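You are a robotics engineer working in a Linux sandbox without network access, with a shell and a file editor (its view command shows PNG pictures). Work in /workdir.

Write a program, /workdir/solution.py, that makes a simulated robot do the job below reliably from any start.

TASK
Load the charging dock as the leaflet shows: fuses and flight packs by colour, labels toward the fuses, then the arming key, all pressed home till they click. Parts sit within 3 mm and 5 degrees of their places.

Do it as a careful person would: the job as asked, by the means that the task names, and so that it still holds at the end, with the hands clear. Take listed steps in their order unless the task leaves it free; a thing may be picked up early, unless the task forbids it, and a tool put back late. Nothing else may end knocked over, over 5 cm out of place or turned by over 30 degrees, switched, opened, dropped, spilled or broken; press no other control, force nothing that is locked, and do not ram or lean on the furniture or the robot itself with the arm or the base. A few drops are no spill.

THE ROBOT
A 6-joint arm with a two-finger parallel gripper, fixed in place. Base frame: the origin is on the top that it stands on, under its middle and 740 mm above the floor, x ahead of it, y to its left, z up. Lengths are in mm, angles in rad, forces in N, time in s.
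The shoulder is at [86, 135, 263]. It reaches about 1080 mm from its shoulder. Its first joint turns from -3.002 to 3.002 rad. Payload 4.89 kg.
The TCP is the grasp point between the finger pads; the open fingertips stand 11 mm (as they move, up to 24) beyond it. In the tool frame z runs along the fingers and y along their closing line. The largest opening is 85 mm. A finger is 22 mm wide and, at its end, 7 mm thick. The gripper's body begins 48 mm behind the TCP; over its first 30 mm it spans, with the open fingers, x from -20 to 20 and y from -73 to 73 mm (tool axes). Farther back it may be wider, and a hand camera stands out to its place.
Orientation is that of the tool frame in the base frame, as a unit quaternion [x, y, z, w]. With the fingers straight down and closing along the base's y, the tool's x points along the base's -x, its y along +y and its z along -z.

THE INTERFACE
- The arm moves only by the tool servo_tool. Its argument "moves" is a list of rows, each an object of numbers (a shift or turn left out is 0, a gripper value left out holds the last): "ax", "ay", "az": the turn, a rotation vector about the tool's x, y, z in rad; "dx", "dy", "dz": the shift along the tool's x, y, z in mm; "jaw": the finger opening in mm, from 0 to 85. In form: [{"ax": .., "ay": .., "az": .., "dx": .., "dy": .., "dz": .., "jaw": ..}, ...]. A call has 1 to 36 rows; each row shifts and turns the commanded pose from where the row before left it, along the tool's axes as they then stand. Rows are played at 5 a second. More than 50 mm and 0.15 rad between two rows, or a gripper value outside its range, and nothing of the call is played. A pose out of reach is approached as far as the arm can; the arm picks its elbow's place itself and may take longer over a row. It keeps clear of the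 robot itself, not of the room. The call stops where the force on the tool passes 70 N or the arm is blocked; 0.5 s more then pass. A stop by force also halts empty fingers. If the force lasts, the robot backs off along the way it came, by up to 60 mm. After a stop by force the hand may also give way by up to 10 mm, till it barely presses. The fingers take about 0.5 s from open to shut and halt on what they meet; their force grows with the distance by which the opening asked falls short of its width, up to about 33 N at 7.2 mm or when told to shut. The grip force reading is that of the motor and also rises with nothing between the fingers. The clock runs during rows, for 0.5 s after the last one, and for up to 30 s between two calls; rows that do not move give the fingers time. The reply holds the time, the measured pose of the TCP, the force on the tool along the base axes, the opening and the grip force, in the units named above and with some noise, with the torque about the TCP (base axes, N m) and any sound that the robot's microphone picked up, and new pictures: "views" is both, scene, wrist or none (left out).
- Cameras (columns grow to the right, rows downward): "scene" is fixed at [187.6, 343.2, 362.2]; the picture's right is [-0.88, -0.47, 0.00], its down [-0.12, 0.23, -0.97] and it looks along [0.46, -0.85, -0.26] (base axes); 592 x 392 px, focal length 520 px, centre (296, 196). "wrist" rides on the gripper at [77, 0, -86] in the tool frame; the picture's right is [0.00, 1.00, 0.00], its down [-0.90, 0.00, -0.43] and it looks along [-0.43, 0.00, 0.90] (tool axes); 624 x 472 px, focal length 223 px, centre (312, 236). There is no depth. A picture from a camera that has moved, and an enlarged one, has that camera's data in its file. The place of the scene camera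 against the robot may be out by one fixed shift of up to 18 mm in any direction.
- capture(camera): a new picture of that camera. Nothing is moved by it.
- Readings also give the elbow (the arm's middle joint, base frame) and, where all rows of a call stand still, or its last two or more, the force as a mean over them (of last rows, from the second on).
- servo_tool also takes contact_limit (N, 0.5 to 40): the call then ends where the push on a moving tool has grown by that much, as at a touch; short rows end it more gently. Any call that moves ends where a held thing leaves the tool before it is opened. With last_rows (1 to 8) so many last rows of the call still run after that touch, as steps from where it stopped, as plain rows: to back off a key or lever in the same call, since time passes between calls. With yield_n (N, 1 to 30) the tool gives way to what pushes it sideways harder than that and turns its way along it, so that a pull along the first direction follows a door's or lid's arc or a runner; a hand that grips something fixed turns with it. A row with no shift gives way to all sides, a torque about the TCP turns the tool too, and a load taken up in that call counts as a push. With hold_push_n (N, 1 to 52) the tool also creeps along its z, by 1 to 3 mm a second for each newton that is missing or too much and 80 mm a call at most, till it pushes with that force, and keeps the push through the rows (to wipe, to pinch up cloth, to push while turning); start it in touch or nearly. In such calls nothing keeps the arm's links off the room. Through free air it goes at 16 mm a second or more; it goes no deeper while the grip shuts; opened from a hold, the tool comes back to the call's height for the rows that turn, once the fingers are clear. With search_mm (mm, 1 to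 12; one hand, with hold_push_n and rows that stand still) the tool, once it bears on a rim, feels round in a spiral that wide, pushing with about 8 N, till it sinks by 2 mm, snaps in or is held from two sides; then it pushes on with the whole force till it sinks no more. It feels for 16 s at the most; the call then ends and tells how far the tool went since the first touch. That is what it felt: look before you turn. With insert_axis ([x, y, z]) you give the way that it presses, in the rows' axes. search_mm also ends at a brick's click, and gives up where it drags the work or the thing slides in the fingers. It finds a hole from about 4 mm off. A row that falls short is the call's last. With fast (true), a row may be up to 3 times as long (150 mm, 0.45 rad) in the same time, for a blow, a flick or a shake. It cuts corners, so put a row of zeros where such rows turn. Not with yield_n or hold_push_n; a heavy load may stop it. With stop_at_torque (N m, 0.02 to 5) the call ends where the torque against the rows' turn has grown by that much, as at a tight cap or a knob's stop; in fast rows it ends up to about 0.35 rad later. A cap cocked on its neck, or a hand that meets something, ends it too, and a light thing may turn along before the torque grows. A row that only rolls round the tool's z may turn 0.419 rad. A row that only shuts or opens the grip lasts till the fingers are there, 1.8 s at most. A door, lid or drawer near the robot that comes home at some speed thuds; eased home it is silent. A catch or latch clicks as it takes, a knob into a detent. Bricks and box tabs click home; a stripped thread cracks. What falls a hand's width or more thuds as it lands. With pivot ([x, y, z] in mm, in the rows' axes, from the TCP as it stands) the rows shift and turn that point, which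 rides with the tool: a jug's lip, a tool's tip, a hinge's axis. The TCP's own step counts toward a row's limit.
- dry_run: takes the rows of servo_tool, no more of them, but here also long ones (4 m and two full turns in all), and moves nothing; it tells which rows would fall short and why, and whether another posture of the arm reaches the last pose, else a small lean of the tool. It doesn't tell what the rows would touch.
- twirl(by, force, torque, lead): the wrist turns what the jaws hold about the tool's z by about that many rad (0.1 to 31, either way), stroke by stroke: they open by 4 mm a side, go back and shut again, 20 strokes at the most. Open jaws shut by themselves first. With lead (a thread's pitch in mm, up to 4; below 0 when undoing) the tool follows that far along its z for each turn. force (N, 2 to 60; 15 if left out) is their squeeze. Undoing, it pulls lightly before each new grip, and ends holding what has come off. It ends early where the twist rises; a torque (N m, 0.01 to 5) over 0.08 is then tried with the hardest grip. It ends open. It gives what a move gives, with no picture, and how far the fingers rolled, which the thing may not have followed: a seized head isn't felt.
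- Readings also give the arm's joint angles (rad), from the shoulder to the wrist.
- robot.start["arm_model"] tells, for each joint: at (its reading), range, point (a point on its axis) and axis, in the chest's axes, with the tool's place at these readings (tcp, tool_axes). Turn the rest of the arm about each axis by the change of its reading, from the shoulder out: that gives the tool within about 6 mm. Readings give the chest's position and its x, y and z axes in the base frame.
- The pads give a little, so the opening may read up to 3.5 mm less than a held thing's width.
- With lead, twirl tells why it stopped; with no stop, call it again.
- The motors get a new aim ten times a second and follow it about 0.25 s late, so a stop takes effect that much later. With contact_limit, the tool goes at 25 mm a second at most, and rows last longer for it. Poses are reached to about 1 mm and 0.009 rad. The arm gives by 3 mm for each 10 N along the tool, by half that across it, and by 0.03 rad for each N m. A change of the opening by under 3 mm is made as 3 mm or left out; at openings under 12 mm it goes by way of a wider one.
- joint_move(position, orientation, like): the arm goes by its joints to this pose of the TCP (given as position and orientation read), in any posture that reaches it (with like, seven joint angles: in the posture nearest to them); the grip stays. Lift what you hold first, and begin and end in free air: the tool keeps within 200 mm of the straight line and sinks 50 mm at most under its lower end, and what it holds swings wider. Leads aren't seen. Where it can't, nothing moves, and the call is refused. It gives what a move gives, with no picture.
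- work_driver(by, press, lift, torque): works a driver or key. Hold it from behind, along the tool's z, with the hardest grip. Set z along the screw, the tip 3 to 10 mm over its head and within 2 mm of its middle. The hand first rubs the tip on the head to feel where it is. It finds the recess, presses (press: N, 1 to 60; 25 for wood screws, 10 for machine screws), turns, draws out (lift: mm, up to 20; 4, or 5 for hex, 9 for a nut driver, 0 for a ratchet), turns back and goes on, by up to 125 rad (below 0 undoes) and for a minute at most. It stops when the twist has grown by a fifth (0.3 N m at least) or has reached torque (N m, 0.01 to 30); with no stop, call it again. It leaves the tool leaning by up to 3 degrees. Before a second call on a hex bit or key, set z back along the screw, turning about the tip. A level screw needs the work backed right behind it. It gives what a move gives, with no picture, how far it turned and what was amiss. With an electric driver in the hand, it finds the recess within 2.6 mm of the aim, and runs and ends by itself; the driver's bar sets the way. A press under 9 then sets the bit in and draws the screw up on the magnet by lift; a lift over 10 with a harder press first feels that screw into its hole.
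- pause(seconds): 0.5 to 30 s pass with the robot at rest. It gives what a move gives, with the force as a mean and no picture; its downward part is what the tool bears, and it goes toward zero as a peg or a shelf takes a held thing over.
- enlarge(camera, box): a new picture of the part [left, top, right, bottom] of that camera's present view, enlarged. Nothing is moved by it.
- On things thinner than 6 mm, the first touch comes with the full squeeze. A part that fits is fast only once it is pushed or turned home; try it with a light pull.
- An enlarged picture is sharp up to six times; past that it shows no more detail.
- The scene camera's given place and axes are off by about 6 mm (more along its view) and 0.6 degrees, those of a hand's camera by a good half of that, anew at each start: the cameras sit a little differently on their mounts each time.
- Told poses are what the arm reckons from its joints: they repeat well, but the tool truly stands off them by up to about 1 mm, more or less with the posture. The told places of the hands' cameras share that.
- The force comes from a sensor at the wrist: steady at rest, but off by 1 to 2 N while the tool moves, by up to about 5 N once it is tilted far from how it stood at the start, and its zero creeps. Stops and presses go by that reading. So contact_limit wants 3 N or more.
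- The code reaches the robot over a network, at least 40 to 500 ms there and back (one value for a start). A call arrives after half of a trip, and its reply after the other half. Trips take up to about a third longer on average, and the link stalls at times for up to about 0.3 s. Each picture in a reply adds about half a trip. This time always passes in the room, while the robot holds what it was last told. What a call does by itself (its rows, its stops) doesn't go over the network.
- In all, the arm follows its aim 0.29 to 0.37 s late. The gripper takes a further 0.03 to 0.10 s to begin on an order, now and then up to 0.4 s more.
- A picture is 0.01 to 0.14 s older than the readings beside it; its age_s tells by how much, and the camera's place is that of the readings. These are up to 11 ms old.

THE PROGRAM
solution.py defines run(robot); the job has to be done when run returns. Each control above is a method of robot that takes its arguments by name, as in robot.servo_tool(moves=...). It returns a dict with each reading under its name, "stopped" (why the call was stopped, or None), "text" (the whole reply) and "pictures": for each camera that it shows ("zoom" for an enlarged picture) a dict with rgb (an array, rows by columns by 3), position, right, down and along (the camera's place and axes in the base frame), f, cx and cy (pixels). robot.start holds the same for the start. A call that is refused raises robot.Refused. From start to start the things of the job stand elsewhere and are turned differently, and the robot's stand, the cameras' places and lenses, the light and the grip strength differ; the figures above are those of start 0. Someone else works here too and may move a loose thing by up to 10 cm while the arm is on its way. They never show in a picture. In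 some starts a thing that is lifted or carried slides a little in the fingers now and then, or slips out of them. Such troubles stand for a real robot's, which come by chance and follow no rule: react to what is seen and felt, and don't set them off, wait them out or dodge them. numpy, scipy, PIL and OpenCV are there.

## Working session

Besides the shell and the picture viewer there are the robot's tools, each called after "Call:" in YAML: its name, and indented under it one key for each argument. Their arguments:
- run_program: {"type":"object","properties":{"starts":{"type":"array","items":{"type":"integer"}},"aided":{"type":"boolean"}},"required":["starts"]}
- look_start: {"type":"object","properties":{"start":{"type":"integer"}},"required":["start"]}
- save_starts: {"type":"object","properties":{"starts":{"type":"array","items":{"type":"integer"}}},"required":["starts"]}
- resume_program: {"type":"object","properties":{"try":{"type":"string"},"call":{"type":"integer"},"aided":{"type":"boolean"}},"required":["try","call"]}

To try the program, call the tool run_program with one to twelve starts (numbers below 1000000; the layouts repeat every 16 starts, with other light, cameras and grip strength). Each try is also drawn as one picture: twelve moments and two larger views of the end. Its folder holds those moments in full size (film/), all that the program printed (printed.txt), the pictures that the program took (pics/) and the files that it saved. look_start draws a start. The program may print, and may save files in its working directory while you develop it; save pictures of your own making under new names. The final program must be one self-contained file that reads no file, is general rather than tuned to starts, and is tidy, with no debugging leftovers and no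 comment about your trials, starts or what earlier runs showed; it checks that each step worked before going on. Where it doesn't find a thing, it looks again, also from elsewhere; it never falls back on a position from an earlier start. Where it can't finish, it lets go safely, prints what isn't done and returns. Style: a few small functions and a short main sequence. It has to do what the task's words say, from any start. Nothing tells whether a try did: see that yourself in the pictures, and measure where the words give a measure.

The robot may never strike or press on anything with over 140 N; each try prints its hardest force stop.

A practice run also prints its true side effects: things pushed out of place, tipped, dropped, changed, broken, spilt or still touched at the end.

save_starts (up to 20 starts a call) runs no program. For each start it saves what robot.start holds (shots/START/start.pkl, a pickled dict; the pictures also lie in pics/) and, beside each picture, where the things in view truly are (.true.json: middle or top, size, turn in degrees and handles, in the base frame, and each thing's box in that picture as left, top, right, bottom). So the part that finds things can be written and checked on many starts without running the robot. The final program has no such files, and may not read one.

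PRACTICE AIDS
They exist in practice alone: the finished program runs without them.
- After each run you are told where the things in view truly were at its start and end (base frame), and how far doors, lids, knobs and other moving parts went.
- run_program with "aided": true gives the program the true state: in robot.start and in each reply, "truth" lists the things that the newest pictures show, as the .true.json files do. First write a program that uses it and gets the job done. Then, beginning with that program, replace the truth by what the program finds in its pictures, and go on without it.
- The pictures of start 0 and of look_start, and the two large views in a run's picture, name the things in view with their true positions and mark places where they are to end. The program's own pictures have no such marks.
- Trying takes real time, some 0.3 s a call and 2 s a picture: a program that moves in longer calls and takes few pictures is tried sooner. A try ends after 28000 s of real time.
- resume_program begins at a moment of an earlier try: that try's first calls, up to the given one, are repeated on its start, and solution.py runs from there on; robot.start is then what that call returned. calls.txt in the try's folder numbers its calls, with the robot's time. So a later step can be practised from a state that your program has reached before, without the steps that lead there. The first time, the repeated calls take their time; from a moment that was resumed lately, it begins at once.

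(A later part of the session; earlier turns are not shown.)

```bash
cd /workdir && cp -r src src_020 && cat src/a_geometry.py src/c_arm.py
```

```text
"""Load the charging dock: six fuses, six flight packs, then the arming key.

Poses are 4x4 matrices in the base frame (mm). A part's own frame lies in the middle of its
coloured body and is parallel to the dock's frame once the part is home. The dock's frame lies
in the middle of its top: x runs from channel 1 to the key, y from the fuses to the packs.
"""
from collections import Counter
from contextlib import suppress
from dataclasses import dataclass, field, replace
from functools import lru_cache, partial
from itertools import product

import cv2
import numpy as np
from scipy import ndimage
from scipy.optimize import least_squares, minimize
from scipy.spatial.distance import cdist
from scipy.spatial.transform import Rotation

X, Y, UP = np.eye(3)

# The arm and the hand.
SHOULDER = np.array([60.0, 0.0, 263.0])
SIDE_STEP, WRIST_STEP, TOOL_LENGTH = 134.0, 100.0, 242.0
SPAN_RANGE, ROLL_LIMIT = (170.0, 810.0), 2.95
PAD_HALF_WIDTH = 11.0
GIVE_ACROSS, GIVE_UP, GIVE_OUTWARD = 0.17, 0.42, 0.09
CAMERA = np.array([[0, -0.9029, -0.4299, 77], [1, 0, 0, 0], [0, -0.4299, 0.9029, -86], [0, 0, 0, 1]])

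# The dock and the fuse board.
COLOURS = ("blue", "red", "yellow")
DOCK_HALF, DOCK_HEIGHT = np.array([130.0, 62.0]), 36.0
CHANNEL_X = -105.4 + 36.0 * np.arange(6)
KEY_X, SOCKET_Y, BAY_Y = 111.6, -32.0, 26.0
PATCHES = np.array([[x, -7.0, 13.6, 14.1] for x in CHANNEL_X] + [[KEY_X, -3.0, 10.05, 8.05]])
SOCKET_HALF, SOCKET_HEIGHT = np.array([11.5, 4.75]), 8.0
PACK_THICKNESS, EDGE_RADIUS = {"blue": 19.0, "red": 15.0, "yellow": 23.0}, 0.7
BOARD_HALF, BOARD_HEIGHT = np.array([80.0, 55.0]), 8.0
HOLDERS = list(product((-55.0, 0.0, 55.0), (-30.0, 30.0)))
DEPTH = {"fuse": 7.0, "pack": 13.7, "key": 14.0}
LEAST_DEPTH = {"fuse": 7.0, "pack": 10.0, "key": 10.0}
FULL_PUSH = 28.0
PROBES = 1.4 * np.array([(0, 0), (0, 1), (0, -1), (1, 0), (-1, 0), (1, 1), (-1, 1), (-1, -1), (1, -1),
                         (0, 2), (0, -2), (2, 0), (-2, 0)])

# Heights over the table that clear all parts, and the leaflet too.
AIRSPACE, SKY = 80.0, 280.0


def log(*a):  #DBG
    print(*[np.round(v, 1) if isinstance(v, np.ndarray) else round(float(v), 2) if isinstance(v, (float, np.floating)) else v for v in a], file=LOG, flush=True)  #DBG
import sys; LOG = sys.stdout; np.set_printoptions(suppress=True, linewidth=200)  #DBG
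class Trouble(Exception):
    """A step did not work out."""


# ---------------------------------------------------------------- geometry

def unit(v):
    return v / np.linalg.norm(v, axis=-1, keepdims=True)


def turn(axis, angle):
    return Rotation.from_rotvec(np.asarray(axis) * np.asarray(angle)[..., None]).as_matrix()


def pose(axes=np.eye(3), place=(0, 0, 0)):
    axes, place = np.asarray(axes), np.asarray(place)
    result = np.zeros(np.broadcast_shapes(axes.shape[:-2], place.shape[:-1]) + (4, 4))
    result[..., :3, :3], result[..., :3, 3], result[..., 3, 3] = axes, place, 1
    return result


def nudge(change):
    """A small shift (mm) and turn (hundredths of a rad) as a pose."""
    return pose(cv2.Rodrigues(np.asarray(change[3:6], float) / 100)[0], change[:3])


def carry(frame, points):
    """Points of a frame (or of a stack of frames) in the outer frame."""
    return np.asarray(points) @ np.swapaxes(frame[..., :3, :3], -1, -2) + frame[..., None, :3, 3]


def raised(frame, height):
    return pose(frame[..., :3, :3], frame[..., :3, 3] + np.asarray(height)[..., None] * UP)


def angle_between(a, b):
    trace = (a[..., :3, :3] * b[..., :3, :3]).sum((-1, -2))
    return np.arccos(np.clip((trace - 1) / 2, -1, 1))


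def distance(a, b):
    """How far apart two poses are, with a hundredth of a rad counted as 2 mm."""
    return np.linalg.norm((a - b)[..., :3, 3], axis=-1) + 200 * angle_between(a, b)


def corners(low, high):
    return np.array(list(product(*zip(low, high))), float)


def lattice(low, high, step):
    ticks = [np.linspace(a, b, int(np.ceil(abs(b - a) / step)) + 1) for a, b in zip(low, high)]
    return np.stack(np.meshgrid(*ticks, indexing="ij"), -1).reshape(-1, len(ticks))


def outward(point):
    """The level direction from the robot to a point."""
    return unit((point - SHOULDER) * [1, 1, 0])


# ---------------------------------------------------------------- the robot's shape

def fingertip(width):
    """How far the fingertips stand beyond the TCP at this opening."""
    return np.sqrt(57.15 ** 2 - (width / 2 - 5.3) ** 2) - 32.7


def hand_points(width):
    """Points on the hand's outline in the tool frame; the upper ones keep a margin."""
    finger = [lattice((-11, 0, 0), (11, 7, 0), 3.5), lattice((-11, 0, -6.5), (11, 13.3, -6.5), 5.5)]
    finger += [lattice((x, 0, -3), (x, 7, -3), 7) for x in (-11, 11)]
    for back, half, out in ((11, 11, 13.3), (17, 11, 13.3), (24, 16, 15), (33, 18, 33), (45, 21, 39),
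                            (60, 23, 52), (78, 24, 66)):
        finger.append(lattice((-half, 0, -back), (half, min(out, 78 - width / 2), -back), 12))
    finger = np.vstack(finger) + [0, width / 2, fingertip(width)]
    ring = 46 * turn(UP, np.arange(12) * np.pi / 6)[:, :, 0]
    return np.vstack([finger, finger * [1, -1, 1], *(ring - UP * z for z in range(75, 310, 33)),
                      lattice((-56, -24, -130), (-56, 24, -76), 14),
                      lattice((60, -21, -86), (60, 21, -86), 14), lattice((73, -21, -78), (73, 21, -78), 14),
                      lattice((86, -21, -72), (86, 21, -72), 14), lattice((96, -21, -85), (96, 21, -85), 14),
                      lattice((107, -21, -98), (107, 21, -98), 14)])


def wrist_axes(place, along):
    """The wrist's middle, the normal of the arm's plane and the fifth joint's axis."""
    wrist = place - TOOL_LENGTH * along
    offset = wrist - SHOULDER
    radius = np.maximum(np.hypot(offset[..., 0], offset[..., 1]), SIDE_STEP)
    heading = np.arctan2(offset[..., 1], offset[..., 0]) - np.arcsin(SIDE_STEP / radius)
    normal = np.stack([-np.sin(heading), np.cos(heading), 0 * heading], -1)
    return wrist, normal, unit(np.cross(along, normal))


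def roll_of(tools):
    """The last joint's angle at these tool poses."""
    fifth = wrist_axes(tools[..., :3, 3], tools[..., :3, 2])[2]
    return np.arctan2((fifth * tools[..., :3, 1]).sum(-1), -(fifth * tools[..., :3, 0]).sum(-1))


def tool_pose(place, along, roll):
    """The tool pose with its fingers along a direction and the last joint at an angle."""
    x_axis = (turn(along, roll) @ -wrist_axes(place, along)[2][..., None])[..., 0]
    return pose(np.stack([x_axis, np.cross(along, x_axis), along], -1), place)


def arm_shape(tools):
    """The distance that the elbow has to span for these tool poses, and points under the wrist and the forearm."""
    wrist, normal, fifth = wrist_axes(tools[..., :3, 3], tools[..., :3, 2])
    second = wrist - WRIST_STEP * fifth
    first = second - SIDE_STEP * normal
    ahead = ((first - SHOULDER) * np.cross(normal, UP)).sum(-1)
    span = np.where(ahead < SPAN_RANGE[0], ahead, np.linalg.norm(first - SHOULDER, axis=-1))
    joints = np.stack([second, (first + second) / 2, first, first - 25 * normal, first + 110 * unit(SHOULDER - first)], -2)
    underside = np.array([[0, 0, -80], [52, 0, -60], [-52, 0, -60], [0, 52, -60], [0, -52, -60]])
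    return span, (joints[..., None, :] + underside).reshape(span.shape + (25, 3))


def in_reach(tools):
    """Whether the arm can take these tool poses, without folding the hand in toward its own forearm."""
    span, along = arm_shape(tools)[0], tools[..., :3, 2]
    fold = -(along * wrist_axes(tools[..., :3, 3], along)[1]).sum(-1)
    return ((span > SPAN_RANGE[0]) & (span < SPAN_RANGE[1]) & (abs(roll_of(tools)) < ROLL_LIMIT) &
            (fold < np.where(span < 320, 0.45, 0.76)))


class Relief:
    """A map of how high things stand, with one cell to a square millimetre."""
    SIZE = 1400

    @classmethod
    def level(cls, height):
        return cls(np.zeros(2), np.full((cls.SIZE, cls.SIZE), height, np.float32))

    def __init__(self, origin, heights):
        self.origin, self.heights, self.widened = origin, heights, {0: heights}

    def at(self, points, margin=0):
        """The greatest height within a margin around each point."""
        if margin not in self.widened:
            self.widened[margin] = cv2.dilate(self.heights, disc(margin))
        cells = np.clip(np.rint(points[..., :2] - self.origin), 0, self.SIZE - 1).astype(np.intp)
        return self.widened[margin][cells[..., 1], cells[..., 0]]

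    def above(self, height):
        """The same map with nothing lower than a height."""
        return Relief(self.origin, np.maximum(self.heights, np.float32(height)))

    def add(self, points):
        """Enter the convex body around these points."""
        inside = cover(points, self.origin, self.heights.shape)
        self.heights[inside] = np.maximum(self.heights[inside], points[:, 2].max())

    def depth(self, points, margin=0):
        return (self.at(points, margin) - points[..., 2]).max(-1)

    def lift_needed(self, tools, width, margin=0):
        """How far each tool pose has to rise to be clear; infinite where it is out of reach."""
        lift = np.maximum(self.depth(carry(tools, hand_points(width)), margin), self.depth(arm_shape(tools)[1]))
        return np.where(in_reach(tools), lift, np.inf)


def disc(radius):
    return cv2.getStructuringElement(cv2.MORPH_ELLIPSE, (2 * radius + 1, 2 * radius + 1))


def cover(points, origin, shape):
    """The cells of a map that lie under the convex body around these points."""
    inside = np.zeros(shape, np.uint8)
    cv2.fillConvexPoly(inside, cv2.convexHull(np.int32((points[:, :2] - origin) * 16)), 1, shift=4)
    return inside > 0


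# ---------------------------------------------------------------- moving and looking

class Arm:
    """Sends moves, and keeps the latest readings, the camera's errors and the held part in the tool frame."""

    def __init__(self, robot):
        self.robot, self.mount, self.clicks, self.load = robot, np.zeros(6), 0, None
        self.whites = [white_of(robot.start["pictures"]["wrist"])]
        self.note(robot.start)

    def note(self, reply):
        self.tool = pose(Rotation.from_quat(reply["orientation"]).as_matrix(), reply["position"])
        self.width, self.force = reply["width"], np.array(reply["contact_force"])
        self.clicks += any(sound in str(reply.get("heard")) for sound in ("click", "snap"))
        self.stopped = reply.get("stopped")
        self.reply = reply  #DBG

    def follow(self, legs, jaw=None, rest=0, **options):
        """Go straight through (pose, step) legs, then rest for some rows. True if nothing stopped the move."""
        at, rows = self.tool, []
        for goal, step in legs:
            shift = goal[:3, 3] - at[:3, 3]
            spin = Rotation.from_matrix(at[:3, :3].T @ goal[:3, :3]).as_rotvec()
            count = int(max(np.linalg.norm(shift) / step, np.linalg.norm(spin) / 0.147)) + 1
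            for _ in range(count):
                values = np.concatenate([shift @ at[:3, :3], spin]) / count
                at = at @ pose(turn(values[3:], 1.0), values[:3])
                rows.append(dict(zip(("dx", "dy", "dz", "ax", "ay", "az"), values.tolist())))
        rows += [{"dz": 0.0} for _ in range(rest)]
        if jaw is not None:
            rows[0]["jaw"] = float(jaw)
        for first in range(0, len(rows), 36):
            self.note(self.robot.servo_tool(moves=rows[first:first + 36], **options))
            if self.stopped:
                return False
        return True

    def holds(self):
        return self.load is not None and self.width > 0.8

    def shape(self, jaw):
        """Points on the hand, as it is and at another opening, and on what it holds."""
        load = [carry(self.load.frame, lattice(*self.load.bounds, 10))] if self.load else []
        return np.vstack([hand_points(self.width), hand_points(self.width if jaw is None else jaw), *load])

    def grip(self, width):
        self.note(self.robot.servo_tool(moves=[{"jaw": float(width)}]))

    def picture(self, target=None, span=None):
        """The hand camera's whole view, or a window about a span wide around a point."""
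        if target is None:
            picture = self.robot.capture(camera="wrist")["pictures"]["wrist"]
            self.whites.append(white_of(picture))
        else:
            lens = self.robot.start["pictures"]["wrist"]
            size = np.array(lens["rgb"].shape[1::-1], float)
            local = carry(np.linalg.inv(self.tool @ CAMERA @ nudge(self.mount)), target)[0]
            half = size / 2 * np.clip(lens["f"] * span / local[2] / size[1], 1 / 6, 0.9)
            middle = np.clip([lens["cx"], lens["cy"]] + lens["f"] * local[:2] / local[2], half, size - half)
            box = [*(middle - half).tolist(), *(middle + half).tolist()]
            picture = self.robot.enlarge(camera="wrist", box=box)["pictures"]["zoom"]
        return View(picture, np.median(self.whites, 0), self.mount)


def sweep(start, goal, step):
    """Tool poses from one pose to another, turning the last joint the way that its range allows."""
    for count in range(1, 120):
        share = np.linspace(0, 1, count + 1)
        blend = start + share[:, None, None] * (goal - start)
        path = tool_pose(blend[:, :3, 3], unit(blend[:, :3, 2]), np.interp(share, (0, 1), (roll_of(start), roll_of(goal))))
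        if angle_between(path[1:], path[:-1]).max() < 0.14 and np.linalg.norm(path[1, :3, 3] - path[0, :3, 3]) < step:
            break
    return path


def aloft(tools, airspace, shape):
    """The tool poses, raised until the shape is clear and drawn in until they are in reach."""
    tools = tools.copy()
    for _ in range(12):
        span, links = arm_shape(tools)
        lift = np.maximum(airspace.depth(carry(tools, shape), 12), airspace.depth(links)) + 8
        excess = span - np.clip(span, *SPAN_RANGE)
        tools[:, :3, 3] += np.outer(np.maximum(lift, 0), UP) - 1.1 * excess[:, None] * outward(tools[:, :3, 3])
    return tools


def travel(arm, goal, airspace, jaw=None):
    """Rise into free air and go through it, to the goal or to the nearest free place over it."""
    shape = arm.shape(jaw)
    for _ in range(3):
        start, end = aloft(np.array([arm.tool, goal]), airspace, shape)
        if distance(arm.tool, start) > 4:
            arm.follow([(start, 20)])
        path = aloft(sweep(arm.tool, end, 22 if arm.load else 40)[1:], airspace, shape)
        arm.follow([(tool, 49) for tool in path], jaw, rest=2)
        if arm.load and not arm.holds():
            raise Trouble("the part slipped from the fingers")
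        if distance(arm.tool, end) < 8:
            return
        log("   travel gap", distance(arm.tool, end), arm.stopped, arm.tool[:3, 3], end[:3, 3], arm_shape(end)[0], roll_of(end))  #DBG
    raise Trouble(f"the arm did not get to its place ({arm.stopped})")


def settle(arm, goal, within):
    """Go carefully to the goal, and correct until the tool stands right over it."""
    for tries in range(10):
        if not arm.follow([(goal, 5)], contact_limit=6) and distance(arm.tool, goal) > 4 and tries:
            log("   in the way", (arm.tool - goal)[:3, 3], arm.force, goal[:3, 3], goal[:3, 2], goal[:3, 0])  #DBG
            raise Trouble("something is in the way")
        if np.linalg.norm((goal - arm.tool)[:2, 3]) < within + 0.04 * tries and distance(arm.tool, goal) < 4:
            return


def touch_down(arm, goal, beyond, height=7):
    """Come down on a goal, and feel on for a way beyond it until something is touched. True if it got there."""
    settle(arm, raised(goal, height), 0.6)
    for _ in range(2):
        arm.follow([(raised(goal, -beyond), 1)], contact_limit=3)
        if arm.tool[2, 3] < goal[2, 3] + 2.5:
            return True
    return False


def bear(arm, tare, force, anchor):
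    """Shift the aim so that the tool bears straight down with a force, and keeps close to a point's plumb line.

    Under a load the arm gives upward, and swings a little outward as it does."""
    excess, place = arm.force - tare - force * UP, arm.tool[:3, 3]
    across = (GIVE_ACROSS * excess + 0.4 * (anchor - place)) * [1, 1, 0]
    shift = across + excess[2] * (GIVE_UP * UP + GIVE_OUTWARD * outward(place))
    arm.follow([(pose(arm.tool[:3, :3], place + shift), 3)], rest=2)


def slanted(heading, slant):
    """The direction that leans from the vertical toward a heading."""
    return np.stack([np.sin(slant) * np.cos(heading), np.sin(slant) * np.sin(heading), np.cos(slant + 0 * heading)], -1)


def dome(slants, count):
    return np.vstack([UP, *(slanted(np.arange(count) * 2 * np.pi / count, slant) for slant in slants)])


def viewpoint(relief, airspace, targets, side, reach, like):
    """A tool pose, turned much like a given one, whose camera sees the targets from about this side."""
    middle = targets.mean(0)
    sides = dome((0.25, 0.45, 0.65, 0.85), 18)
    along = np.repeat(-dome((0.25, 0.5, 0.75), 12), 21, axis=0)
    sides = np.array([side, *sides[np.argsort(-sides @ side)]])
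    sight = middle + np.arange(12, reach, 3)[:, None] * sides[:, None]
    plain = [relief.depth(sight, margin) <= max(relief.depth(middle[None], margin), 0) for margin in (7, 0)]
    for side in [*sides[plain[0] & plain[1]], *sides[plain[1] & ~plain[0]]]:
        place = middle + reach * side
        axes = tool_pose(place + 86 * along, along, np.resize(np.linspace(-2.6, 2.6, 21), len(along)))[:, :3, :3]
        axes = np.concatenate([[like[:3, :3]], axes])
        x, y, z = np.moveaxis((targets - place) @ (axes @ CAMERA[:3, :3]), -1, 0)
        axes = axes[((abs(x) < 1.05 * z) & (y > -0.75 * z) & (y < 0.03 * z)).all(1)]
        tools = pose(axes, place - axes @ CAMERA[:3, 3])
        tools = tools[airspace.lift_needed(tools, 85, 12) < -9]
        if len(tools):
            return tools[(abs(roll_of(tools) - roll_of(like)) + angle_between(tools, like) + tools[:, 2, 2]).argmin()]
    raise Trouble("there is no place to look from")
```

```bash
cd /workdir && cat src/b_vision.py
```

```text
# ---------------------------------------------------------------- pictures

def tint(rgb, colour):
    """How strongly each pixel has this colour: about 0.6 on a part, 0 on anything grey."""
    r, g, b = np.moveaxis(rgb, -1, 0)
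    top = np.maximum(np.maximum(r, g), b) + 20
    if colour == "blue":
        return np.minimum(b - r, 2 * (b - g)) / top
    if colour == "red":
        return (r - g - abs(g - b)) / top
    if colour == "green":
        return 1.2 * np.minimum(g - r, 2 * (g - b)) / top
    warmth = (np.minimum(r, g) - b) / top
    if colour == "wood":
        return np.clip(warmth / np.where(top > 250, 0.08, 0.16), 0, 1)
    redness = np.maximum((r - g) / top, np.where(top > 250, 0.16, 0.03))
    return np.maximum(1.55 * warmth - 2 * redness, 0)


class View:
    """A picture with its camera's pose, corrected by the error found for the camera's mount."""

    def __init__(self, picture, white, mount=np.zeros(6)):
        left, _, right = np.linalg.svd(np.column_stack([picture[k] for k in ("right", "down", "along")]))
        self.told = pose(left @ right, picture["position"])
        self.f, self.centre = picture["f"], np.array([picture["cx"], picture["cy"]]) - 0.5
        self.rgb = cv2.GaussianBlur(picture["rgb"].astype(np.float32), (0, 0), 0.6) / np.float32(white)
        self.tint = lru_cache(None)(partial(tint, self.rgb))
        self.correct(mount)

    def correct(self, mount):
        self.frame = self.told @ nudge(mount)
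        self.place = self.frame[:3, 3]

    def blobs(self, colour, solid=0.0):
        """The middles and the areas of the spots of this colour that fill a share of their hulls."""
        mask, found = np.uint8(self.tint(colour) > 0.2), []
        for contour in cv2.findContours(mask, cv2.RETR_EXTERNAL, cv2.CHAIN_APPROX_NONE)[0]:
            if len(contour) >= 6:
                hull = cv2.fillConvexPoly(np.zeros_like(mask), cv2.convexHull(contour), 1) > 0
                if mask[hull].mean() > solid:
                    found.append([*np.argwhere(hull).mean(0)[::-1], hull.sum()])
        found = np.reshape(found, (-1, 3))
        return found[:, :2], found[:, 2]

    def project(self, points):
        local = (points - self.place) @ self.frame[:3, :3]
        return self.centre + self.f * local[..., :2] / np.maximum(local[..., 2:], 1.0)

    def rays(self, pixels):
        """The rays through these pixels, each one unit deep."""
        flat = (pixels - self.centre) / self.f
        return np.concatenate([flat, np.ones_like(flat[..., :1])], -1) @ self.frame[:3, :3].T

    def on_level(self, pixels, height):
        rays = self.rays(pixels)
        return self.place + rays * (height - self.place[2]) / np.minimum(rays[..., 2:], -1e-3)

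    def pixel_size(self, point):
        return (point - self.place) @ self.frame[:3, 2] / self.f

    def sample(self, image, points, outside=0.0):
        """A one-channel image's values at these points."""
        pixels = self.project(points)
        return ndimage.map_coordinates(image, [pixels[..., 1], pixels[..., 0]], float, order=1, cval=outside)


def white_of(picture):
    """The camera's colour cast, from the greyish pixels of a picture."""
    rgb = picture["rgb"][::2, ::2].reshape(-1, 3).astype(float)
    rgb, white = rgb[(rgb.max(1) > 60) & (rgb.max(1) < 245)], np.array([1.05, 1, 0.95])
    for spread in (0.25, 0.2, 0.15, 0.15, 0.1):
        greys = rgb[np.ptp(rgb / white, axis=1) < spread * (rgb / white).max(1)]
        white = np.median(greys / greys.mean(1, keepdims=True), 0) if len(greys) else white
    return white


# ---------------------------------------------------------------- finding the dock

def level_pose(x, y, z, heading):
    return pose(turn(UP, heading), np.stack([x, y, z], -1))


def dock_in(view, height=DOCK_HEIGHT, slack=170):
    """The dock's frame and its channels' colours, if the picture shows its whole row of patches."""
    ends = view.on_level(view.blobs("green")[0], view.place[2] - 1) - view.place
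    others = np.vstack([view.blobs(colour)[0] for colour in COLOURS])
    others = view.on_level(others, view.place[2] - 1) - view.place
    guesses = []
    for step in PATCHES[6, :2] - PATCHES[:6, :2]:
        span = (ends[:, None] - others).reshape(-1, 3)
        scale = np.linalg.norm(step) / (np.linalg.norm(span, axis=1, keepdims=True) + 1e-9)
        end = view.place + np.repeat(ends, len(others), axis=0) * scale
        heading = np.arctan2(span[:, 1], span[:, 0]) - np.arctan2(step[1], step[0])
        frames = level_pose(*end.T, heading) @ pose(place=[*-PATCHES[6, :2], 0])
        guesses.append(frames[abs(end[:, 2] - height) < slack])
    guesses = np.concatenate(guesses)
    if not len(guesses):
        return None
    spots = PATCHES[:, None, :2] + PATCHES[:, None, 2:] * lattice((-0.65, -0.65), (0.65, 0.65), 0.65)
    spots = carry(guesses, np.pad(spots.reshape(-1, 2), ((0, 0), (0, 1)))).reshape(-1, 7, 9, 3)
    tints = np.stack([view.sample(view.tint(c), spots).mean(-1) for c in COLOURS + ("green",)], -1)
    fit = np.column_stack([tints[:, :6, :3].max(-1), tints[:, 6, 3]])
    best = (fit.mean(1) + fit.min(1)).argmax()
    if fit[best].min() < 0.12 or fit[best].mean() < 0.25:
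        return None
    return guesses[best], [COLOURS[i] for i in tints[best, :6, :3].argmax(-1)]


def patch_edges(view, dock, slack=14):
    """Pixels on the patches' edges, with the points and normals in the dock's frame that they match."""
    chroma = view.rgb.max(-1) - view.rgb.min(-1)
    points, normals = [], []
    for patch, side, share in product(PATCHES, (X, -X, Y, -Y), (-0.6, -0.2, 0.2, 0.6)):
        points.append([*patch[:2] + patch[2:] * (side + share * np.cross(UP, side))[:2], 0])
        normals.append(side)
    points, normals = np.array(points), np.array(normals)

    def across(spots):
        return view.sample(chroma, carry(dock, spots), np.nan)

    shifts = lattice((-slack, -slack, 0), (slack, slack, 0), 1)[:, None]
    contrast = np.nan_to_num(across(shifts + points - 1.5 * normals) - across(shifts + points + 1.5 * normals))
    middle = points + shifts[np.clip(contrast, -40, 40).sum(1).argmax()]
    profile = across(middle[:, None] + normals[:, None] * np.linspace(-3, 3, 25)[:, None])
    inner, outer = profile[:, :5].max(1), profile[:, -3:].mean(1)
    with np.errstate(invalid="ignore", divide="ignore"):
        level = (profile - outer[:, None]) / (inner - outer)[:, None]
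        last = 24 - (level[:, ::-1] > 0.5).argmax(1).clip(1, 24)
        before, after = np.take_along_axis(level, np.column_stack([last, last + 1]), 1).T
        offset = (last + (before - 0.5) / (before - after)) / 4 - 3
        good = (inner > 35) & (outer < 0.3 * inner) & (abs(offset) < 2)
    return view.project(carry(dock, (middle + normals * offset[:, None])[good])), points[good], normals[good]


def fit_dock(views, edges, dock, mount=None):
    """The dock's frame that best explains the edges, and each picture's typical miss in mm.

    Given a first guess for the error of the camera's mount, it fits that as well."""
    def misses(values):
        frame = level_pose(*values[:4])
        for view in views if mount is not None else ():
            view.correct(values[4:])
        return [((view.on_level(pixels, values[2]) - carry(frame, points)) * (normals @ frame[:3, :3].T)).sum(1)
                for view, (pixels, points, normals) in zip(views, edges)]

    def cost(values):
        prior = 0.1 * (values[4:] / [4, 4, 4, 0.6, 0.6, 0.6]) if mount is not None else []
        return np.concatenate([*misses(values), prior])

    first = [*dock[:3, 3], np.arctan2(dock[1, 0], dock[0, 0]), *(() if mount is None else mount)]
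    values = least_squares(cost, first, loss="soft_l1", f_scale=0.2, x_scale="jac").x
    return level_pose(*values[:4]), values[4:], [np.median(abs(m)) if len(m) > 20 else np.inf for m in misses(values)]


# ---------------------------------------------------------------- finding the parts

SIGNS = corners(-np.ones(3), np.ones(3))
RESTS = np.stack([np.eye(3), turn(X, np.pi / 2), turn(Y, np.pi / 2)])


@dataclass(eq=False)
class Part:
    kind: str
    colour: str
    frame: np.ndarray
    planes: np.ndarray = field(default_factory=lambda: np.zeros((0, 6)))

    @property
    def half(self):
        """Half the size of the coloured body."""
        if self.kind == "pack":
            return np.array([PACK_THICKNESS[self.colour] / 2, 15.0, 25.0])
        return np.array([9.45, 2.5, 6.15] if self.kind == "fuse" else [5.0, 10.4, 13.9])

    @property
    def bounds(self):
        """The corners of the whole part: with a fuse's blades, a pack's cap or the key's ring."""
        below, above = {"fuse": (7, 0), "pack": (0, 8), "key": (0, 14)}[self.kind]
        return -self.half - below * UP, self.half + above * UP

    @property
    def place(self):
        return self.frame[:3, 3]

    @property
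    def corners(self):
        return carry(self.frame, corners(*self.bounds))

    @property
    def span(self):
        """The width of a window that shows the whole part, even if it lies a little off."""
        return 2.7 * np.linalg.norm(self.half) + 12


def sightings(views, colour, table, solid):
    """Places near the table where spots of a colour line up, with their sizes, best first."""
    spots = [(i, view.place, view.rays(middle), np.sqrt(area) / view.f)
             for i, view in enumerate(views) for middle, area in zip(*view.blobs(colour, solid))]
    spots = [spot for spot in spots if unit(spot[2])[2] < -0.4]
    if not spots:
        return
    owner, origin, ray, angle = map(np.array, zip(*spots))
    depth = (table + np.arange(2, 71, 3) - origin[:, 2:]) / ray[:, 2:]
    size = angle * depth[:, 4] / np.sqrt(np.linalg.norm(ray, axis=1))
    places = (origin[:, None] + depth[..., None] * ray[:, None]).reshape(-1, 3)
    along = places @ unit(ray).T - (origin * unit(ray)).sum(1)
    miss = cdist(places, origin, "sqeuclidean") - along ** 2
    votes = np.maximum(1 - miss / (2 + 0.35 * np.minimum(size, 40)) ** 2, 0)
    while True:
        per_view = np.stack([votes[:, owner == i].max(1, initial=0) for i in range(len(views))], 1)
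        best = per_view.sum(1).argmax()
        if per_view[best].sum() < 1.7:
            return
        used = votes[best] > 0
        yield places[best], np.percentile(size[used], 75)
        votes[:, used] = 0


def outline(view, part):
    """Planes through the camera that touch the part's coloured spot, as rows of (normal, camera)."""
    reach, step = part.span / 2, 0.25
    ray = part.place - view.place
    side = unit(np.cross(ray, view.frame[:3, 1]))
    axes = np.stack([side, np.cross(unit(ray), side)])
    ticks = np.arange(-reach, reach, step)
    window = np.stack(np.meshgrid(ticks, ticks), -1)
    image = view.sample(view.tint(part.colour), part.place + window @ axes)
    core = np.linalg.norm(window, axis=-1) < 0.55 * np.linalg.norm(part.half)
    if (image[core] > 0.2).sum() * step ** 2 < 12:
        return np.zeros((0, 6))
    labels = ndimage.label(image > 0.15)[0]
    spot = window[np.isin(labels, labels[core & (labels > 0)])]
    outwards = turn(UP, np.arange(24) * np.pi / 12)[:, :2, 0]
    extent = (spot @ outwards.T).max(0) + step / 3
    normals = unit(outwards @ axes - extent[:, None] * ray / (ray @ ray))
    return np.hstack([normals, np.tile(view.place, (24, 1))])


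def overhang(part, frames, planes):
    """How far the part's coloured body, at each of these poses, reaches beyond each plane.

    A face that is seen at a flat angle may lose its colour, so it hardly counts."""
    normals = planes[:, :3] @ frames[..., :3, :3]
    cameras = (planes[:, 3:] - frames[..., None, :3, 3]) @ frames[..., :3, :3]
    reach = normals @ (SIGNS * (part.half - EDGE_RADIUS)).T + EDGE_RADIUS - (normals * cameras).sum(-1)[..., None]
    facing = (cameras[..., None, :] * SIGNS - part.half) / np.linalg.norm(cameras, axis=-1)[..., None, None]
    if part.kind == "pack":
        facing[..., SIGNS[:, 2] > 0, 2] = -1
        facing[..., 1] *= 0.7
    facing = facing.max(-1)
    whole = np.where(facing > 0, reach, -30).max(-1)
    sure = np.where(facing > (0.3 if part.kind == "pack" else 0.55), reach, -30).max(-1)
    return 0.6 * np.clip(0, sure, whole) + 0.4 * np.minimum(whole, 1.0)


def misfit(errors):
    return np.minimum(abs(errors), 2.0).mean(-1)


def refine(part, planes, free):
    """The part's pose that fits the planes best, with these of its six freedoms, and the misfit in mm."""
    def moved(values):
        change = nudge(np.eye(6)[:, free] @ values)
        return pose(change[:3, :3] @ part.frame[:3, :3], part.place + change[:3, 3])

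    values = least_squares(lambda v: overhang(part, moved(v), planes), np.zeros(len(free)),
                           loss="cauchy", f_scale=0.3, ftol=1e-4).x
    return moved(values), misfit(overhang(part, moved(values), planes))


def fit_part(part, views):
    """Set the part's pose from its outlines in the pictures; gives the misfit in mm."""
    planes = part.planes = np.vstack([outline(view, part) for view in views])
    if len(planes) < 48:
        return np.inf
    frames = pose((turn(UP, np.arange(24) * np.pi / 12)[:, None] @ RESTS).reshape(-1, 3, 3), part.place)
    for _ in range(6):
        errors = overhang(part, frames, planes)
        weighted = planes[:, :3].T / (1 + abs(errors))[:, None]
        frames[:, :3, 3] -= np.linalg.solve(weighted @ planes[:, :3], weighted @ errors[..., None])[..., 0]
    scores = misfit(overhang(part, frames, planes)).reshape(24, 3)
    level, tilted = [], []
    for rest in range(3):
        trial = Part(part.kind, part.colour, frames[3 * scores[:, rest].argmin() + rest])
        level.append(refine(trial, planes, [0, 1, 2, 5]))
        tilted.append(refine(trial, planes, range(6)))
    level, tilted = (min(fits, key=lambda fit: fit[1]) for fits in (level, tilted))
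    part.frame, score = tilted if tilted[1] < 0.75 * level[1] - 0.04 else level
    return score


def marks(part, view):
    """How well a picture shows the blades, the ring, or the cap and label where the part's pose has them."""
    def colours(low, high):
        points = carry(part.frame, lattice(low, high, 1.5))
        return np.array([view.sample(view.rgb[..., i], points).mean() for i in range(3)])

    if part.kind == "key":
        return tint(colours((0, -2, 24), (0, 2, 26)), "red")
    if part.kind == "fuse":
        edges = [((x, 0, -12), (x, 0, -8), X) for x in (-7.25, -2.25, 2.25, 7.25)]
        edges += [((x - 1.5, 0, -13), (x + 1.5, 0, -13), UP) for x in (-4.75, 4.75)]
        steps = []
        for start, end, across in edges:
            profile = np.array([colours(start + d * across, end + d * across) for d in np.linspace(-1.2, 1.2, 9)])
            steps.append(abs(profile[2:] - profile[:-2]).max() / (profile.max() + 20))
        return 10 * np.mean(sorted(steps)[:3])
    facing = max(-unit(view.place - part.place) @ part.frame[:3, 1] - 0.2, 0)
    label = facing * (0.17 - tint(colours((-3, -15, -10), (3, -15, 10)), part.colour))
    return 10 * label - colours((-4, -8, 29), (4, 8, 31)).max() / 100


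def orient(part, views, ground):
    """Of the four poses that give the same outline, choose the one that its marks and its footing show."""
    def score(frame):
        trial = Part(part.kind, part.colour, frame)
        gap = abs(trial.corners[:, 2].min() - ground) * (abs(frame[2, 2]) > 0.8)
        return np.mean([marks(trial, view) for view in views]) - max(gap - 3, 0)

    part.frame = max((part.frame @ pose(turn(axis, np.pi)) for axis in (0 * X, X, Y, UP)), key=score)


def slide_of(view, part, closing):
    """How far the far edge of a held part is seen beyond where its pose has it, in mm."""
    across = unit(np.cross(closing, part.place - view.place))
    body = carry(part.frame, corners(-part.half, part.half))
    body -= np.outer((body - part.place) @ closing, closing)
    edge, steps = body[(unit(body - view.place) @ across).argmax()], np.arange(-8, 8.1, 0.2)
    strip = np.linspace(-0.7, 0.7, 9)[:, None] * closing * (abs(closing @ part.frame[:3, :3]) @ part.half)
    points = edge + steps[:, None, None] * across + strip
    rgb = np.median(np.stack([view.sample(view.rgb[..., i], points) for i in range(3)], -1), 1)
    inner, outer = tint(rgb[:-4], part.colour), tint(rgb[4:], part.colour)
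    jump = np.linalg.norm(np.log((rgb[4:] + 20) / (rgb[:-4] + 20)), axis=1)
    score = np.clip(5 * inner - 0.25, 0, 1) * (np.minimum(jump, 0.5) + np.clip(inner - outer, -0.3, 0.3))
    return steps[2:-2][(score * (1 - 0.04 * abs(steps[2:-2]))).argmax()]


def board_in(views, middle, table):
    """The frame of the wooden fuse board's top, or None."""
    ticks = np.arange(-420, 420, 3.0)
    flat = np.stack(np.meshgrid(ticks, ticks), -1)
    cells = np.dstack([flat + middle[:2], np.full(flat.shape[:2], table + BOARD_HEIGHT)])
    woods = [np.where(np.arange(len(view.rgb))[:, None] < view.centre[1] + 20, view.tint("wood"), np.nan)
             for view in views]
    layers = np.array([view.sample(wood, cells, np.nan) for view, wood in zip(views, woods)])
    mosaic = np.nansum(layers, 0) / np.maximum(np.isfinite(layers).sum(0), 1)
    window = lattice((-111, -111), (111, 111), 3).reshape(75, 75, 2)[..., ::-1]
    found = []
    for heading in np.arange(0, np.pi, 0.06):
        beyond = (abs(window @ turn(UP, heading)[:2, :2]) - BOARD_HALF).max(-1)
        inside, around = beyond < 0, (beyond > 2) & (beyond < 12)
        match = cv2.filter2D(mosaic, -1, inside / inside.sum() - 3 * around / around.sum())
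        match[np.linalg.norm(flat, axis=-1) > 380] = 0
        found.append((match.max(), *cells.reshape(-1, 3)[match.argmax(), :2], heading))
    score, *first = max(found)
    log('board score', round(score, 2))  #DBG
    if score < 0.25:
        return None
    normals = np.repeat([X, -X, Y, -Y], 25, axis=0)
    rim = (normals + np.cross(UP, normals) * np.tile(np.linspace(-0.9, 0.9, 25), 4)[:, None]) * [*BOARD_HALF, 0]

    def contrast(values, width):
        frame = level_pose(*values[:2], table + BOARD_HEIGHT, values[2] / 60)
        points, outwards = carry(frame, rim), normals @ frame[:3, :3].T
        return sum(np.nansum((((points - view.place) * outwards).sum(1) > 0) *
                             (view.sample(wood, points - width * outwards, np.nan) -
                              view.sample(wood, points + width * outwards, np.nan)))
                   for view, wood in zip(views, woods))

    values = np.array(first) * [1, 1, 60]
    for width in (3.0, 1.0):
        values = minimize(lambda v: -contrast(v, width), values, method="Nelder-Mead",
                          options={"initial_simplex": values + 2 * np.eye(4, 3), "xatol": 0.05, "fatol": 1}).x
    return level_pose(*values[:2], table + BOARD_HEIGHT, values[2] / 60)
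```

```bash
cd /workdir && cat src/d_plan.py
```

```text
# ---------------------------------------------------------------- the bench and what stands on it

@dataclass(eq=False)
class Slot:
    """A place in the dock, and whether its part has been pressed home."""
    kind: str
    channel: int
    colour: str
    filled: bool = False
    retaken: bool = False

    def part(self, dock):
        """The part as it is to sit."""
        part = Part(self.kind, self.colour, dock)
        x = KEY_X if self.kind == "key" else CHANNEL_X[self.channel]
        y, rim = (SOCKET_Y, SOCKET_HEIGHT) if self.kind == "fuse" else (BAY_Y, 0)
        return replace(part, frame=dock @ pose(place=[x, y, rim - DEPTH[self.kind] - part.bounds[0][2]]))

    def __str__(self):
        return "the arming key" if self.kind == "key" else f"the {self.colour} {self.kind} of channel {self.channel + 1}"


class Bench:
    """What is known of the table: the dock, the fuse board, the loose parts and the room between them."""

    def __init__(self, dock, colours, board):
        self.dock, self.board, self.loose, self.stands, self.failed = dock, board, [], np.zeros((0, 3)), []
        self.table = dock[2, 3] - DOCK_HEIGHT
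        self.front = dock[:3, 1] * np.sign((board - dock)[:3, 3] @ dock[:3, 1])
        self.middle = dock[:3, 3].copy()
        self.origin = self.middle[:2] - Relief.SIZE / 2
        self.slots = [Slot(kind, i, colour) for kind in ("fuse", "pack") for i, colour in enumerate(colours)]
        self.slots.append(Slot("key", 6, "green"))

    def spot(self, along, ahead):
        """A point on the table, by its distances along the dock and in front of it."""
        flat = self.middle + along * np.cross(self.front, UP) + ahead * self.front
        return np.array([*flat[:2], self.table])

    def seated(self):
        return [slot.part(self.dock) for slot in self.slots if slot.filled]

    def fixtures(self):
        """The corners of the tops of the dock, the board and their sockets."""
        def block(frame, middle, half, top):
            return carry(frame, corners([*np.subtract(middle, half), top], [*np.add(middle, half), top]))

        return [block(self.dock, (0, 0), DOCK_HALF, 0), block(self.board, (0, 0), BOARD_HALF, 0),
                *(block(self.dock, (x, SOCKET_Y), SOCKET_HALF, SOCKET_HEIGHT) for x in CHANNEL_X),
                *(block(self.board, middle, SOCKET_HALF, SOCKET_HEIGHT) for middle in HOLDERS)]

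    def ground_under(self, point):
        """The height of the dock's top, the board's or the table's, whichever lies under a point."""
        for frame, half in ((self.dock, DOCK_HALF), (self.board, BOARD_HALF)):
            if (abs((point - frame[:3, 3]) @ frame[:3, :2]) < half).all():
                return frame[2, 3]
        return self.table

    def floor(self):
        """The cells that are known to be table: those between the things that stand or stood on it."""
        return cover(np.vstack([self.stands, *self.fixtures()]), self.origin, (Relief.SIZE, Relief.SIZE))

    def surroundings(self):
        """The heights to allow for around the known things: clutter near by, the leaflet behind, walls beyond."""
        ticks = np.arange(Relief.SIZE, dtype=np.float32) - Relief.SIZE / 2
        x, y = ticks[None, :], ticks[:, None]
        away = cv2.distanceTransform(np.uint8(~self.floor()), cv2.DIST_L2, 5)
        beside = np.maximum(abs(x * self.front[1] - y * self.front[0]) - 180, 0)
        leaflet = 1.42 * (0.5 * beside - x * self.front[0] - y * self.front[1] - 72)
        for stand in self.stands[(self.stands - self.middle) @ self.front < 60] - self.middle:
            leaflet = np.minimum(leaflet, 2 * (np.hypot(x - stand[0], y - stand[1]) - 45))
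        walls = 2 * (away - 220) * (x * outward(self.middle)[0] + y * outward(self.middle)[1] > 0)
        return np.maximum(np.clip(2 * (away - 45), 0, 55), np.minimum(np.maximum(leaflet, walls), SKY))

    def relief_with(self, parts):
        relief = Relief(self.origin, np.float32(self.table + self.surroundings()))
        for body in self.fixtures() + [part.corners for part in parts]:
            relief.add(body)
        return relief

    def relief(self, without=None):
        return self.relief_with([part for part in self.loose + self.seated() if part is not without])

    def airspace(self):
        """The heights to travel over, which still hold if a part has been moved."""
        return self.relief().above(self.table + AIRSPACE)


# ---------------------------------------------------------------- choosing grasps

@dataclass
class Grasps:
    """Tool poses in a part's frame, with the part's width, the opening to come with, and what each costs."""
    tools: np.ndarray
    widths: np.ndarray
    openings: np.ndarray
    costs: np.ndarray

    def __getitem__(self, which):
        return Grasps(self.tools[which], self.widths[which], self.openings[which], self.costs[which])

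    def best(self, count):
        order = np.argsort(self.costs)[:count]
        return self[order[np.isfinite(self.costs[order])]]

    def various(self):
        """Of grasps that are turned alike, only the first."""
        return self[np.unique(np.round(self.tools[:, :3, :3].reshape(-1, 9), 2), axis=0, return_index=True)[1]]


@dataclass
class Move:
    """A part, its grasp, and the frame to bring it to: its seat, or else a resting place on the table."""
    cost: float
    part: Part = None
    grasp: Grasps = None
    frame: np.ndarray = None
    home: bool = False


def cheapest(moves):
    return min(moves, key=lambda move: move.cost, default=Move(np.inf))


def pad_area(part, axis, tools, width):
    """The share of the part's gripped side that lies under the pad, for tool poses in the part's frame."""
    low, high = part.bounds if part.kind == "pack" else (-part.half, part.half)
    share = (lattice((0, 0), (13, 13), 1) + 0.5) / 14
    face = np.insert(share, axis, 0.5, axis=1) * (high - low) + low
    x, _, z = np.moveaxis((face - tools[:, None, :3, 3]) @ tools[:, :3, :3], -1, 0)
    return ((abs(x) < PAD_HALF_WIDTH) & (z < fingertip(width))).mean(1)


def grips_across(part, closing, width):
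    """Tool poses that close along this direction, at all leans, offsets and depths."""
    depths = {"fuse": (9.5, 7), "pack": (26, 20, 14), "key": (30, 25, 21)}[part.kind]
    lean, offset, depth = np.array(list(product(np.radians(np.arange(-60, 61, 5)), np.arange(-14, 15, 2), depths))).T
    level = unit(np.cross(UP, closing))
    upward = np.cross(closing, level)
    middle = part.corners.mean(0)
    height = ((part.corners - middle) @ upward).max() - depth + PAD_HALF_WIDTH * abs(np.sin(lean))
    along = turn(closing, lean) @ -upward
    tips = middle + offset[:, None] * level + height[:, None] * upward
    axes = np.stack([np.cross(closing, along), np.broadcast_to(closing, along.shape), along], -1)
    return pose(axes, tips - fingertip(width) * along), upward


def grasps_of(part, relief):
    """The ways to take the part where it lies."""
    found = []
    for axis, sign, play in product(range(3), (1, -1), (8, 4)):
        closing, width = sign * part.frame[:3, axis], np.ptp(part.bounds, axis=0)[axis]
        if abs(closing[2]) > 0.75:
            continue
        tools, upward = grips_across(part, closing, width)
        opening = max(width + play, 14)
        lift = np.maximum(relief.lift_needed(tools, opening, 1), relief.lift_needed(tools, width, 1)) + 0.4
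        tools[:, :3, 3] += np.clip(lift, 0, 99)[:, None] * upward / upward[2]
        local = np.linalg.inv(part.frame) @ tools
        area, by_ends = pad_area(part, axis, local, width), axis == 2
        good = (area > (0.4 if by_ends else 0.12)) & in_reach(raised(tools, 100))
        tools, local, area = tools[good], local[good], area[good]
        tight = relief.lift_needed(tools, opening, 4) > 0
        costs = 1 / area + 3 * tight + (play < 8) + 4 * by_ends + 2 * (1 + tools[:, 2, 2]) + 0.1 * abs(roll_of(tools))
        costs[relief.lift_needed(tools, opening, 1) > 0] = np.inf
        found.append((local, np.full(len(local), width), np.full(len(local), opening), costs))
    return Grasps(*map(np.concatenate, zip(*found))).best(None)


def twins(part, frames):
    """The frames, and for a part that looks the same from behind, their half turns too."""
    halves = [0.0] if part.kind == "pack" else [0.0, np.pi]
    return (frames[..., None, :, :] @ pose(turn(UP, np.array(halves)))).reshape(-1, 4, 4)


def lifts_at(grasps, frames, relief, margin, play=4):
    """For each frame and grasp, how far the hand is from being clear, be it shut or just open."""
    lifts = np.zeros((len(frames), len(grasps.costs)))
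    for width in set(grasps.widths):
        tools = frames[:, None] @ grasps.tools[grasps.widths == width]
        lift = np.maximum(*(relief.lift_needed(tools, opening, margin) for opening in (width, max(width + play, 14))))
        lifts[:, grasps.widths == width] = np.where(in_reach(raised(tools, 100)), lift, np.inf)
    return lifts


def into_seat(grasps, seat, relief):
    """The grasps that can press a part into its seat, with what each then costs, and the seat's frame for each."""
    frames = twins(seat, seat.frame)
    grasps = grasps[grasps.tools[:, 2, 2] < -0.7]
    costs = grasps.costs + 8 * (1 + grasps.tools[:, 2, 2]) + 0.1 * abs(roll_of(frames[:, None] @ grasps.tools))
    costs += 2 * (lifts_at(grasps, frames, relief, 1) > -1.5) + (lifts_at(grasps, frames, relief, 3) > 0)
    costs[lifts_at(grasps, frames, relief, 0, 0) + 1.5 > DEPTH[seat.kind] - LEAST_DEPTH[seat.kind]] = np.inf
    return replace(grasps, costs=costs.min(0)), frames[costs.argmin(0)]


def postures(part):
    """The axes with which a part stays put on the table, the handiest first. A fuse has to lie flat."""
    lying = [turn(axis, np.pi / 2) for axis in (X, -X, Y, -Y)]
    return lying[:1] if part.kind == "fuse" else [np.eye(3), *lying, turn(X, np.pi)]


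def rests(part, posture, place):
    """The frames of a part that rests at a place, at all headings."""
    lowest = (corners(*part.bounds) @ posture[2]).min()
    return pose(turn(UP, np.arange(24) * np.pi / 12) @ posture, place - lowest * UP)


def free_places(bench, relief, near):
    """Places on the table with room around them, the roomy and near ones first."""
    free = bench.floor() & (relief.heights < bench.table + 1)
    room = cv2.distanceTransform(np.uint8(free), cv2.DIST_L2, 5)[::16, ::16]
    cells = np.argwhere(room > 18)
    places = np.column_stack([16 * cells[:, ::-1] + bench.origin, np.full(len(cells), bench.table)])
    return places[np.argsort(np.linalg.norm(places - near, axis=1) - 12 * np.minimum(room[tuple(cells.T)], 45))]


def onto_table(part, grasps, frames, relief):
    """The best of the grasps and resting frames to set the part down with. A fuse may tip flat from an edge."""
    tips = np.array([0, 0.4, -0.4, 0.8, -0.8] if part.kind == "fuse" else [0.0])
    tipped = frames[:, None] @ pose(turn(X, tips))
    lowest = carry(tipped, corners(*part.bounds))[..., 2].min(-1)
    frames = twins(part, raised(tipped, lowest[:, :1] - lowest))
    drops = np.maximum(lifts_at(grasps, frames, relief, 4), 0)
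    costs = grasps.costs + drops + 4 * abs(frames[:, 2, 2:3]) * (part.kind == "fuse")
    costs = np.where(drops < 4, costs + 0.1 * abs(roll_of(frames[:, None] @ grasps.tools)), np.inf)
    if not np.isfinite(costs).any():
        return Move(np.inf)
    frame, grasp = np.unravel_index(costs.argmin(), costs.shape)
    return Move(costs.min(), part, grasps[grasp], frames[frame])


def at_hand(bench, part, posture):
    """The part as it would rest in a posture right before the robot, with its top toward it."""
    frames = rests(part, posture, SHOULDER * [1, 1, 0] + 500 * X + bench.table * UP)
    return replace(part, frame=frames[frames[:, 0, 2].argmin()])


def by_way_of_table(bench, relief, part, grasps, posture, seconds):
    """The best move to a resting place from which the part can then be taken with one of the second grasps."""
    seconds = seconds[seconds.openings - seconds.widths > 6].best(16)
    grasps, best = grasps.various(), Move(np.inf)
    for tried, place in enumerate(free_places(bench, relief, (part.place + bench.dock[:3, 3]) / 2)[:120]):
        if tried > 8 and best.part or not len(grasps.costs):
            break
        frames = rests(part, posture, place)
        clear = lifts_at(seconds, frames, relief, 7) < 0
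        onward = np.where(clear, seconds.costs, np.inf).min(1, initial=np.inf)
        if clear.any():
            move = onto_table(part, grasps, frames[onward < onward.min() + 0.4], relief)
            best = cheapest([best, replace(move, cost=0.5 * move.cost + onward.min() + 1.5)])
    return best


def moves_for(bench, part, seat):
    """Moves that bring the part to its seat, or else into a handier posture, or else turn it over for that."""
    relief, level = bench.relief(without=part), Relief.level(bench.table)
    grasps = grasps_of(part, relief)
    for tool in bench.failed:
        grasps.costs += 2 * (distance(part.frame @ grasps.tools, tool) < 40)
    direct, frames = into_seat(grasps, seat, relief)
    moves = [Move(direct.costs[i], part, direct[i], frames[i], True) for i in np.argsort(direct.costs)[:1]]
    handy, *others = postures(part)
    if cheapest(moves).cost > 5:
        seconds = into_seat(grasps_of(at_hand(bench, part, handy), level), seat, relief)[0]
        moves.append(by_way_of_table(bench, relief, part, grasps, handy, seconds))
    for posture in others[:4] if cheapest(moves).cost == np.inf else ():
        seconds = into_seat(grasps_of(at_hand(bench, part, posture), level), at_hand(bench, part, handy), level)[0]
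        moves.append(by_way_of_table(bench, relief, part, grasps, posture, replace(seconds, costs=seconds.costs + 10)))
    return moves


def aside(bench, part, grasps, shunned=None):
    """A move to the nearest free place on the table that is well away from a point."""
    relief = bench.relief(without=part)
    places = free_places(bench, relief, part.place)
    if shunned is not None:
        places = places[np.linalg.norm(places - shunned, axis=1) > 130]
    for posture, place in product(postures(part), places[:60]):
        move = onto_table(part, grasps, rests(part, posture, place), relief)
        if move.part:
            return move
    return Move(np.inf)


def make_room(bench, part, shunned):
    """A move that takes a part well away from a point."""
    return aside(bench, part, grasps_of(part, bench.relief(without=part)).various().best(30), shunned)


def next_move(bench, slot):
    """The best move toward filling a slot. What is in the way, or would be walled in by the packs, is set aside."""
    full = bench.relief_with([other.part(bench.dock) for other in bench.slots if other.kind == "pack"])
    for part in bench.loose if slot.kind == "pack" else ():
        if np.linalg.norm(part.place - bench.dock[:3, 3]) < 250 and not len(grasps_of(part, full).costs):
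            move = make_room(bench, part, bench.dock[:3, 3])
            if move.part:
                return move
    parts = [part for part in bench.loose if (part.kind, part.colour) == (slot.kind, slot.colour)]
    best = cheapest(move for part in parts for move in moves_for(bench, part, slot.part(bench.dock)))
    pairs = sorted(product(parts, bench.loose), key=lambda pair: np.linalg.norm(pair[0].place - pair[1].place))
    for part, other in pairs:
        if best.cost == np.inf and np.linalg.norm(part.place - other.place) < 80:
            best = make_room(bench, other, part.place)
    if best.cost == np.inf:
        raise Trouble(f"no {slot.colour} {slot.kind} can be taken")
    return best


def press_pose(seat, relief):
    """The most upright tool pose at which the shut fingertips lie on the middle of a seated part's top."""
    top = carry(seat.frame, seat.bounds[1] * UP)[0]
    along = np.repeat(-dome(np.arange(1, 9) / 10, 24), 9, axis=0)
    tools = tool_pose(top - fingertip(0) * along, along, np.resize(np.linspace(-2, 2, 9), len(along)))
    costs = tools[:, 2, 2] + 0.001 * abs(roll_of(tools))
    costs[(relief.lift_needed(tools, 0, 1) > 5) | ~in_reach(raised(tools, 60))] = np.inf
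    if costs.min() == np.inf:
        raise Trouble("the fingers cannot get at the part's top")
    return tools[costs.argmin()]
```

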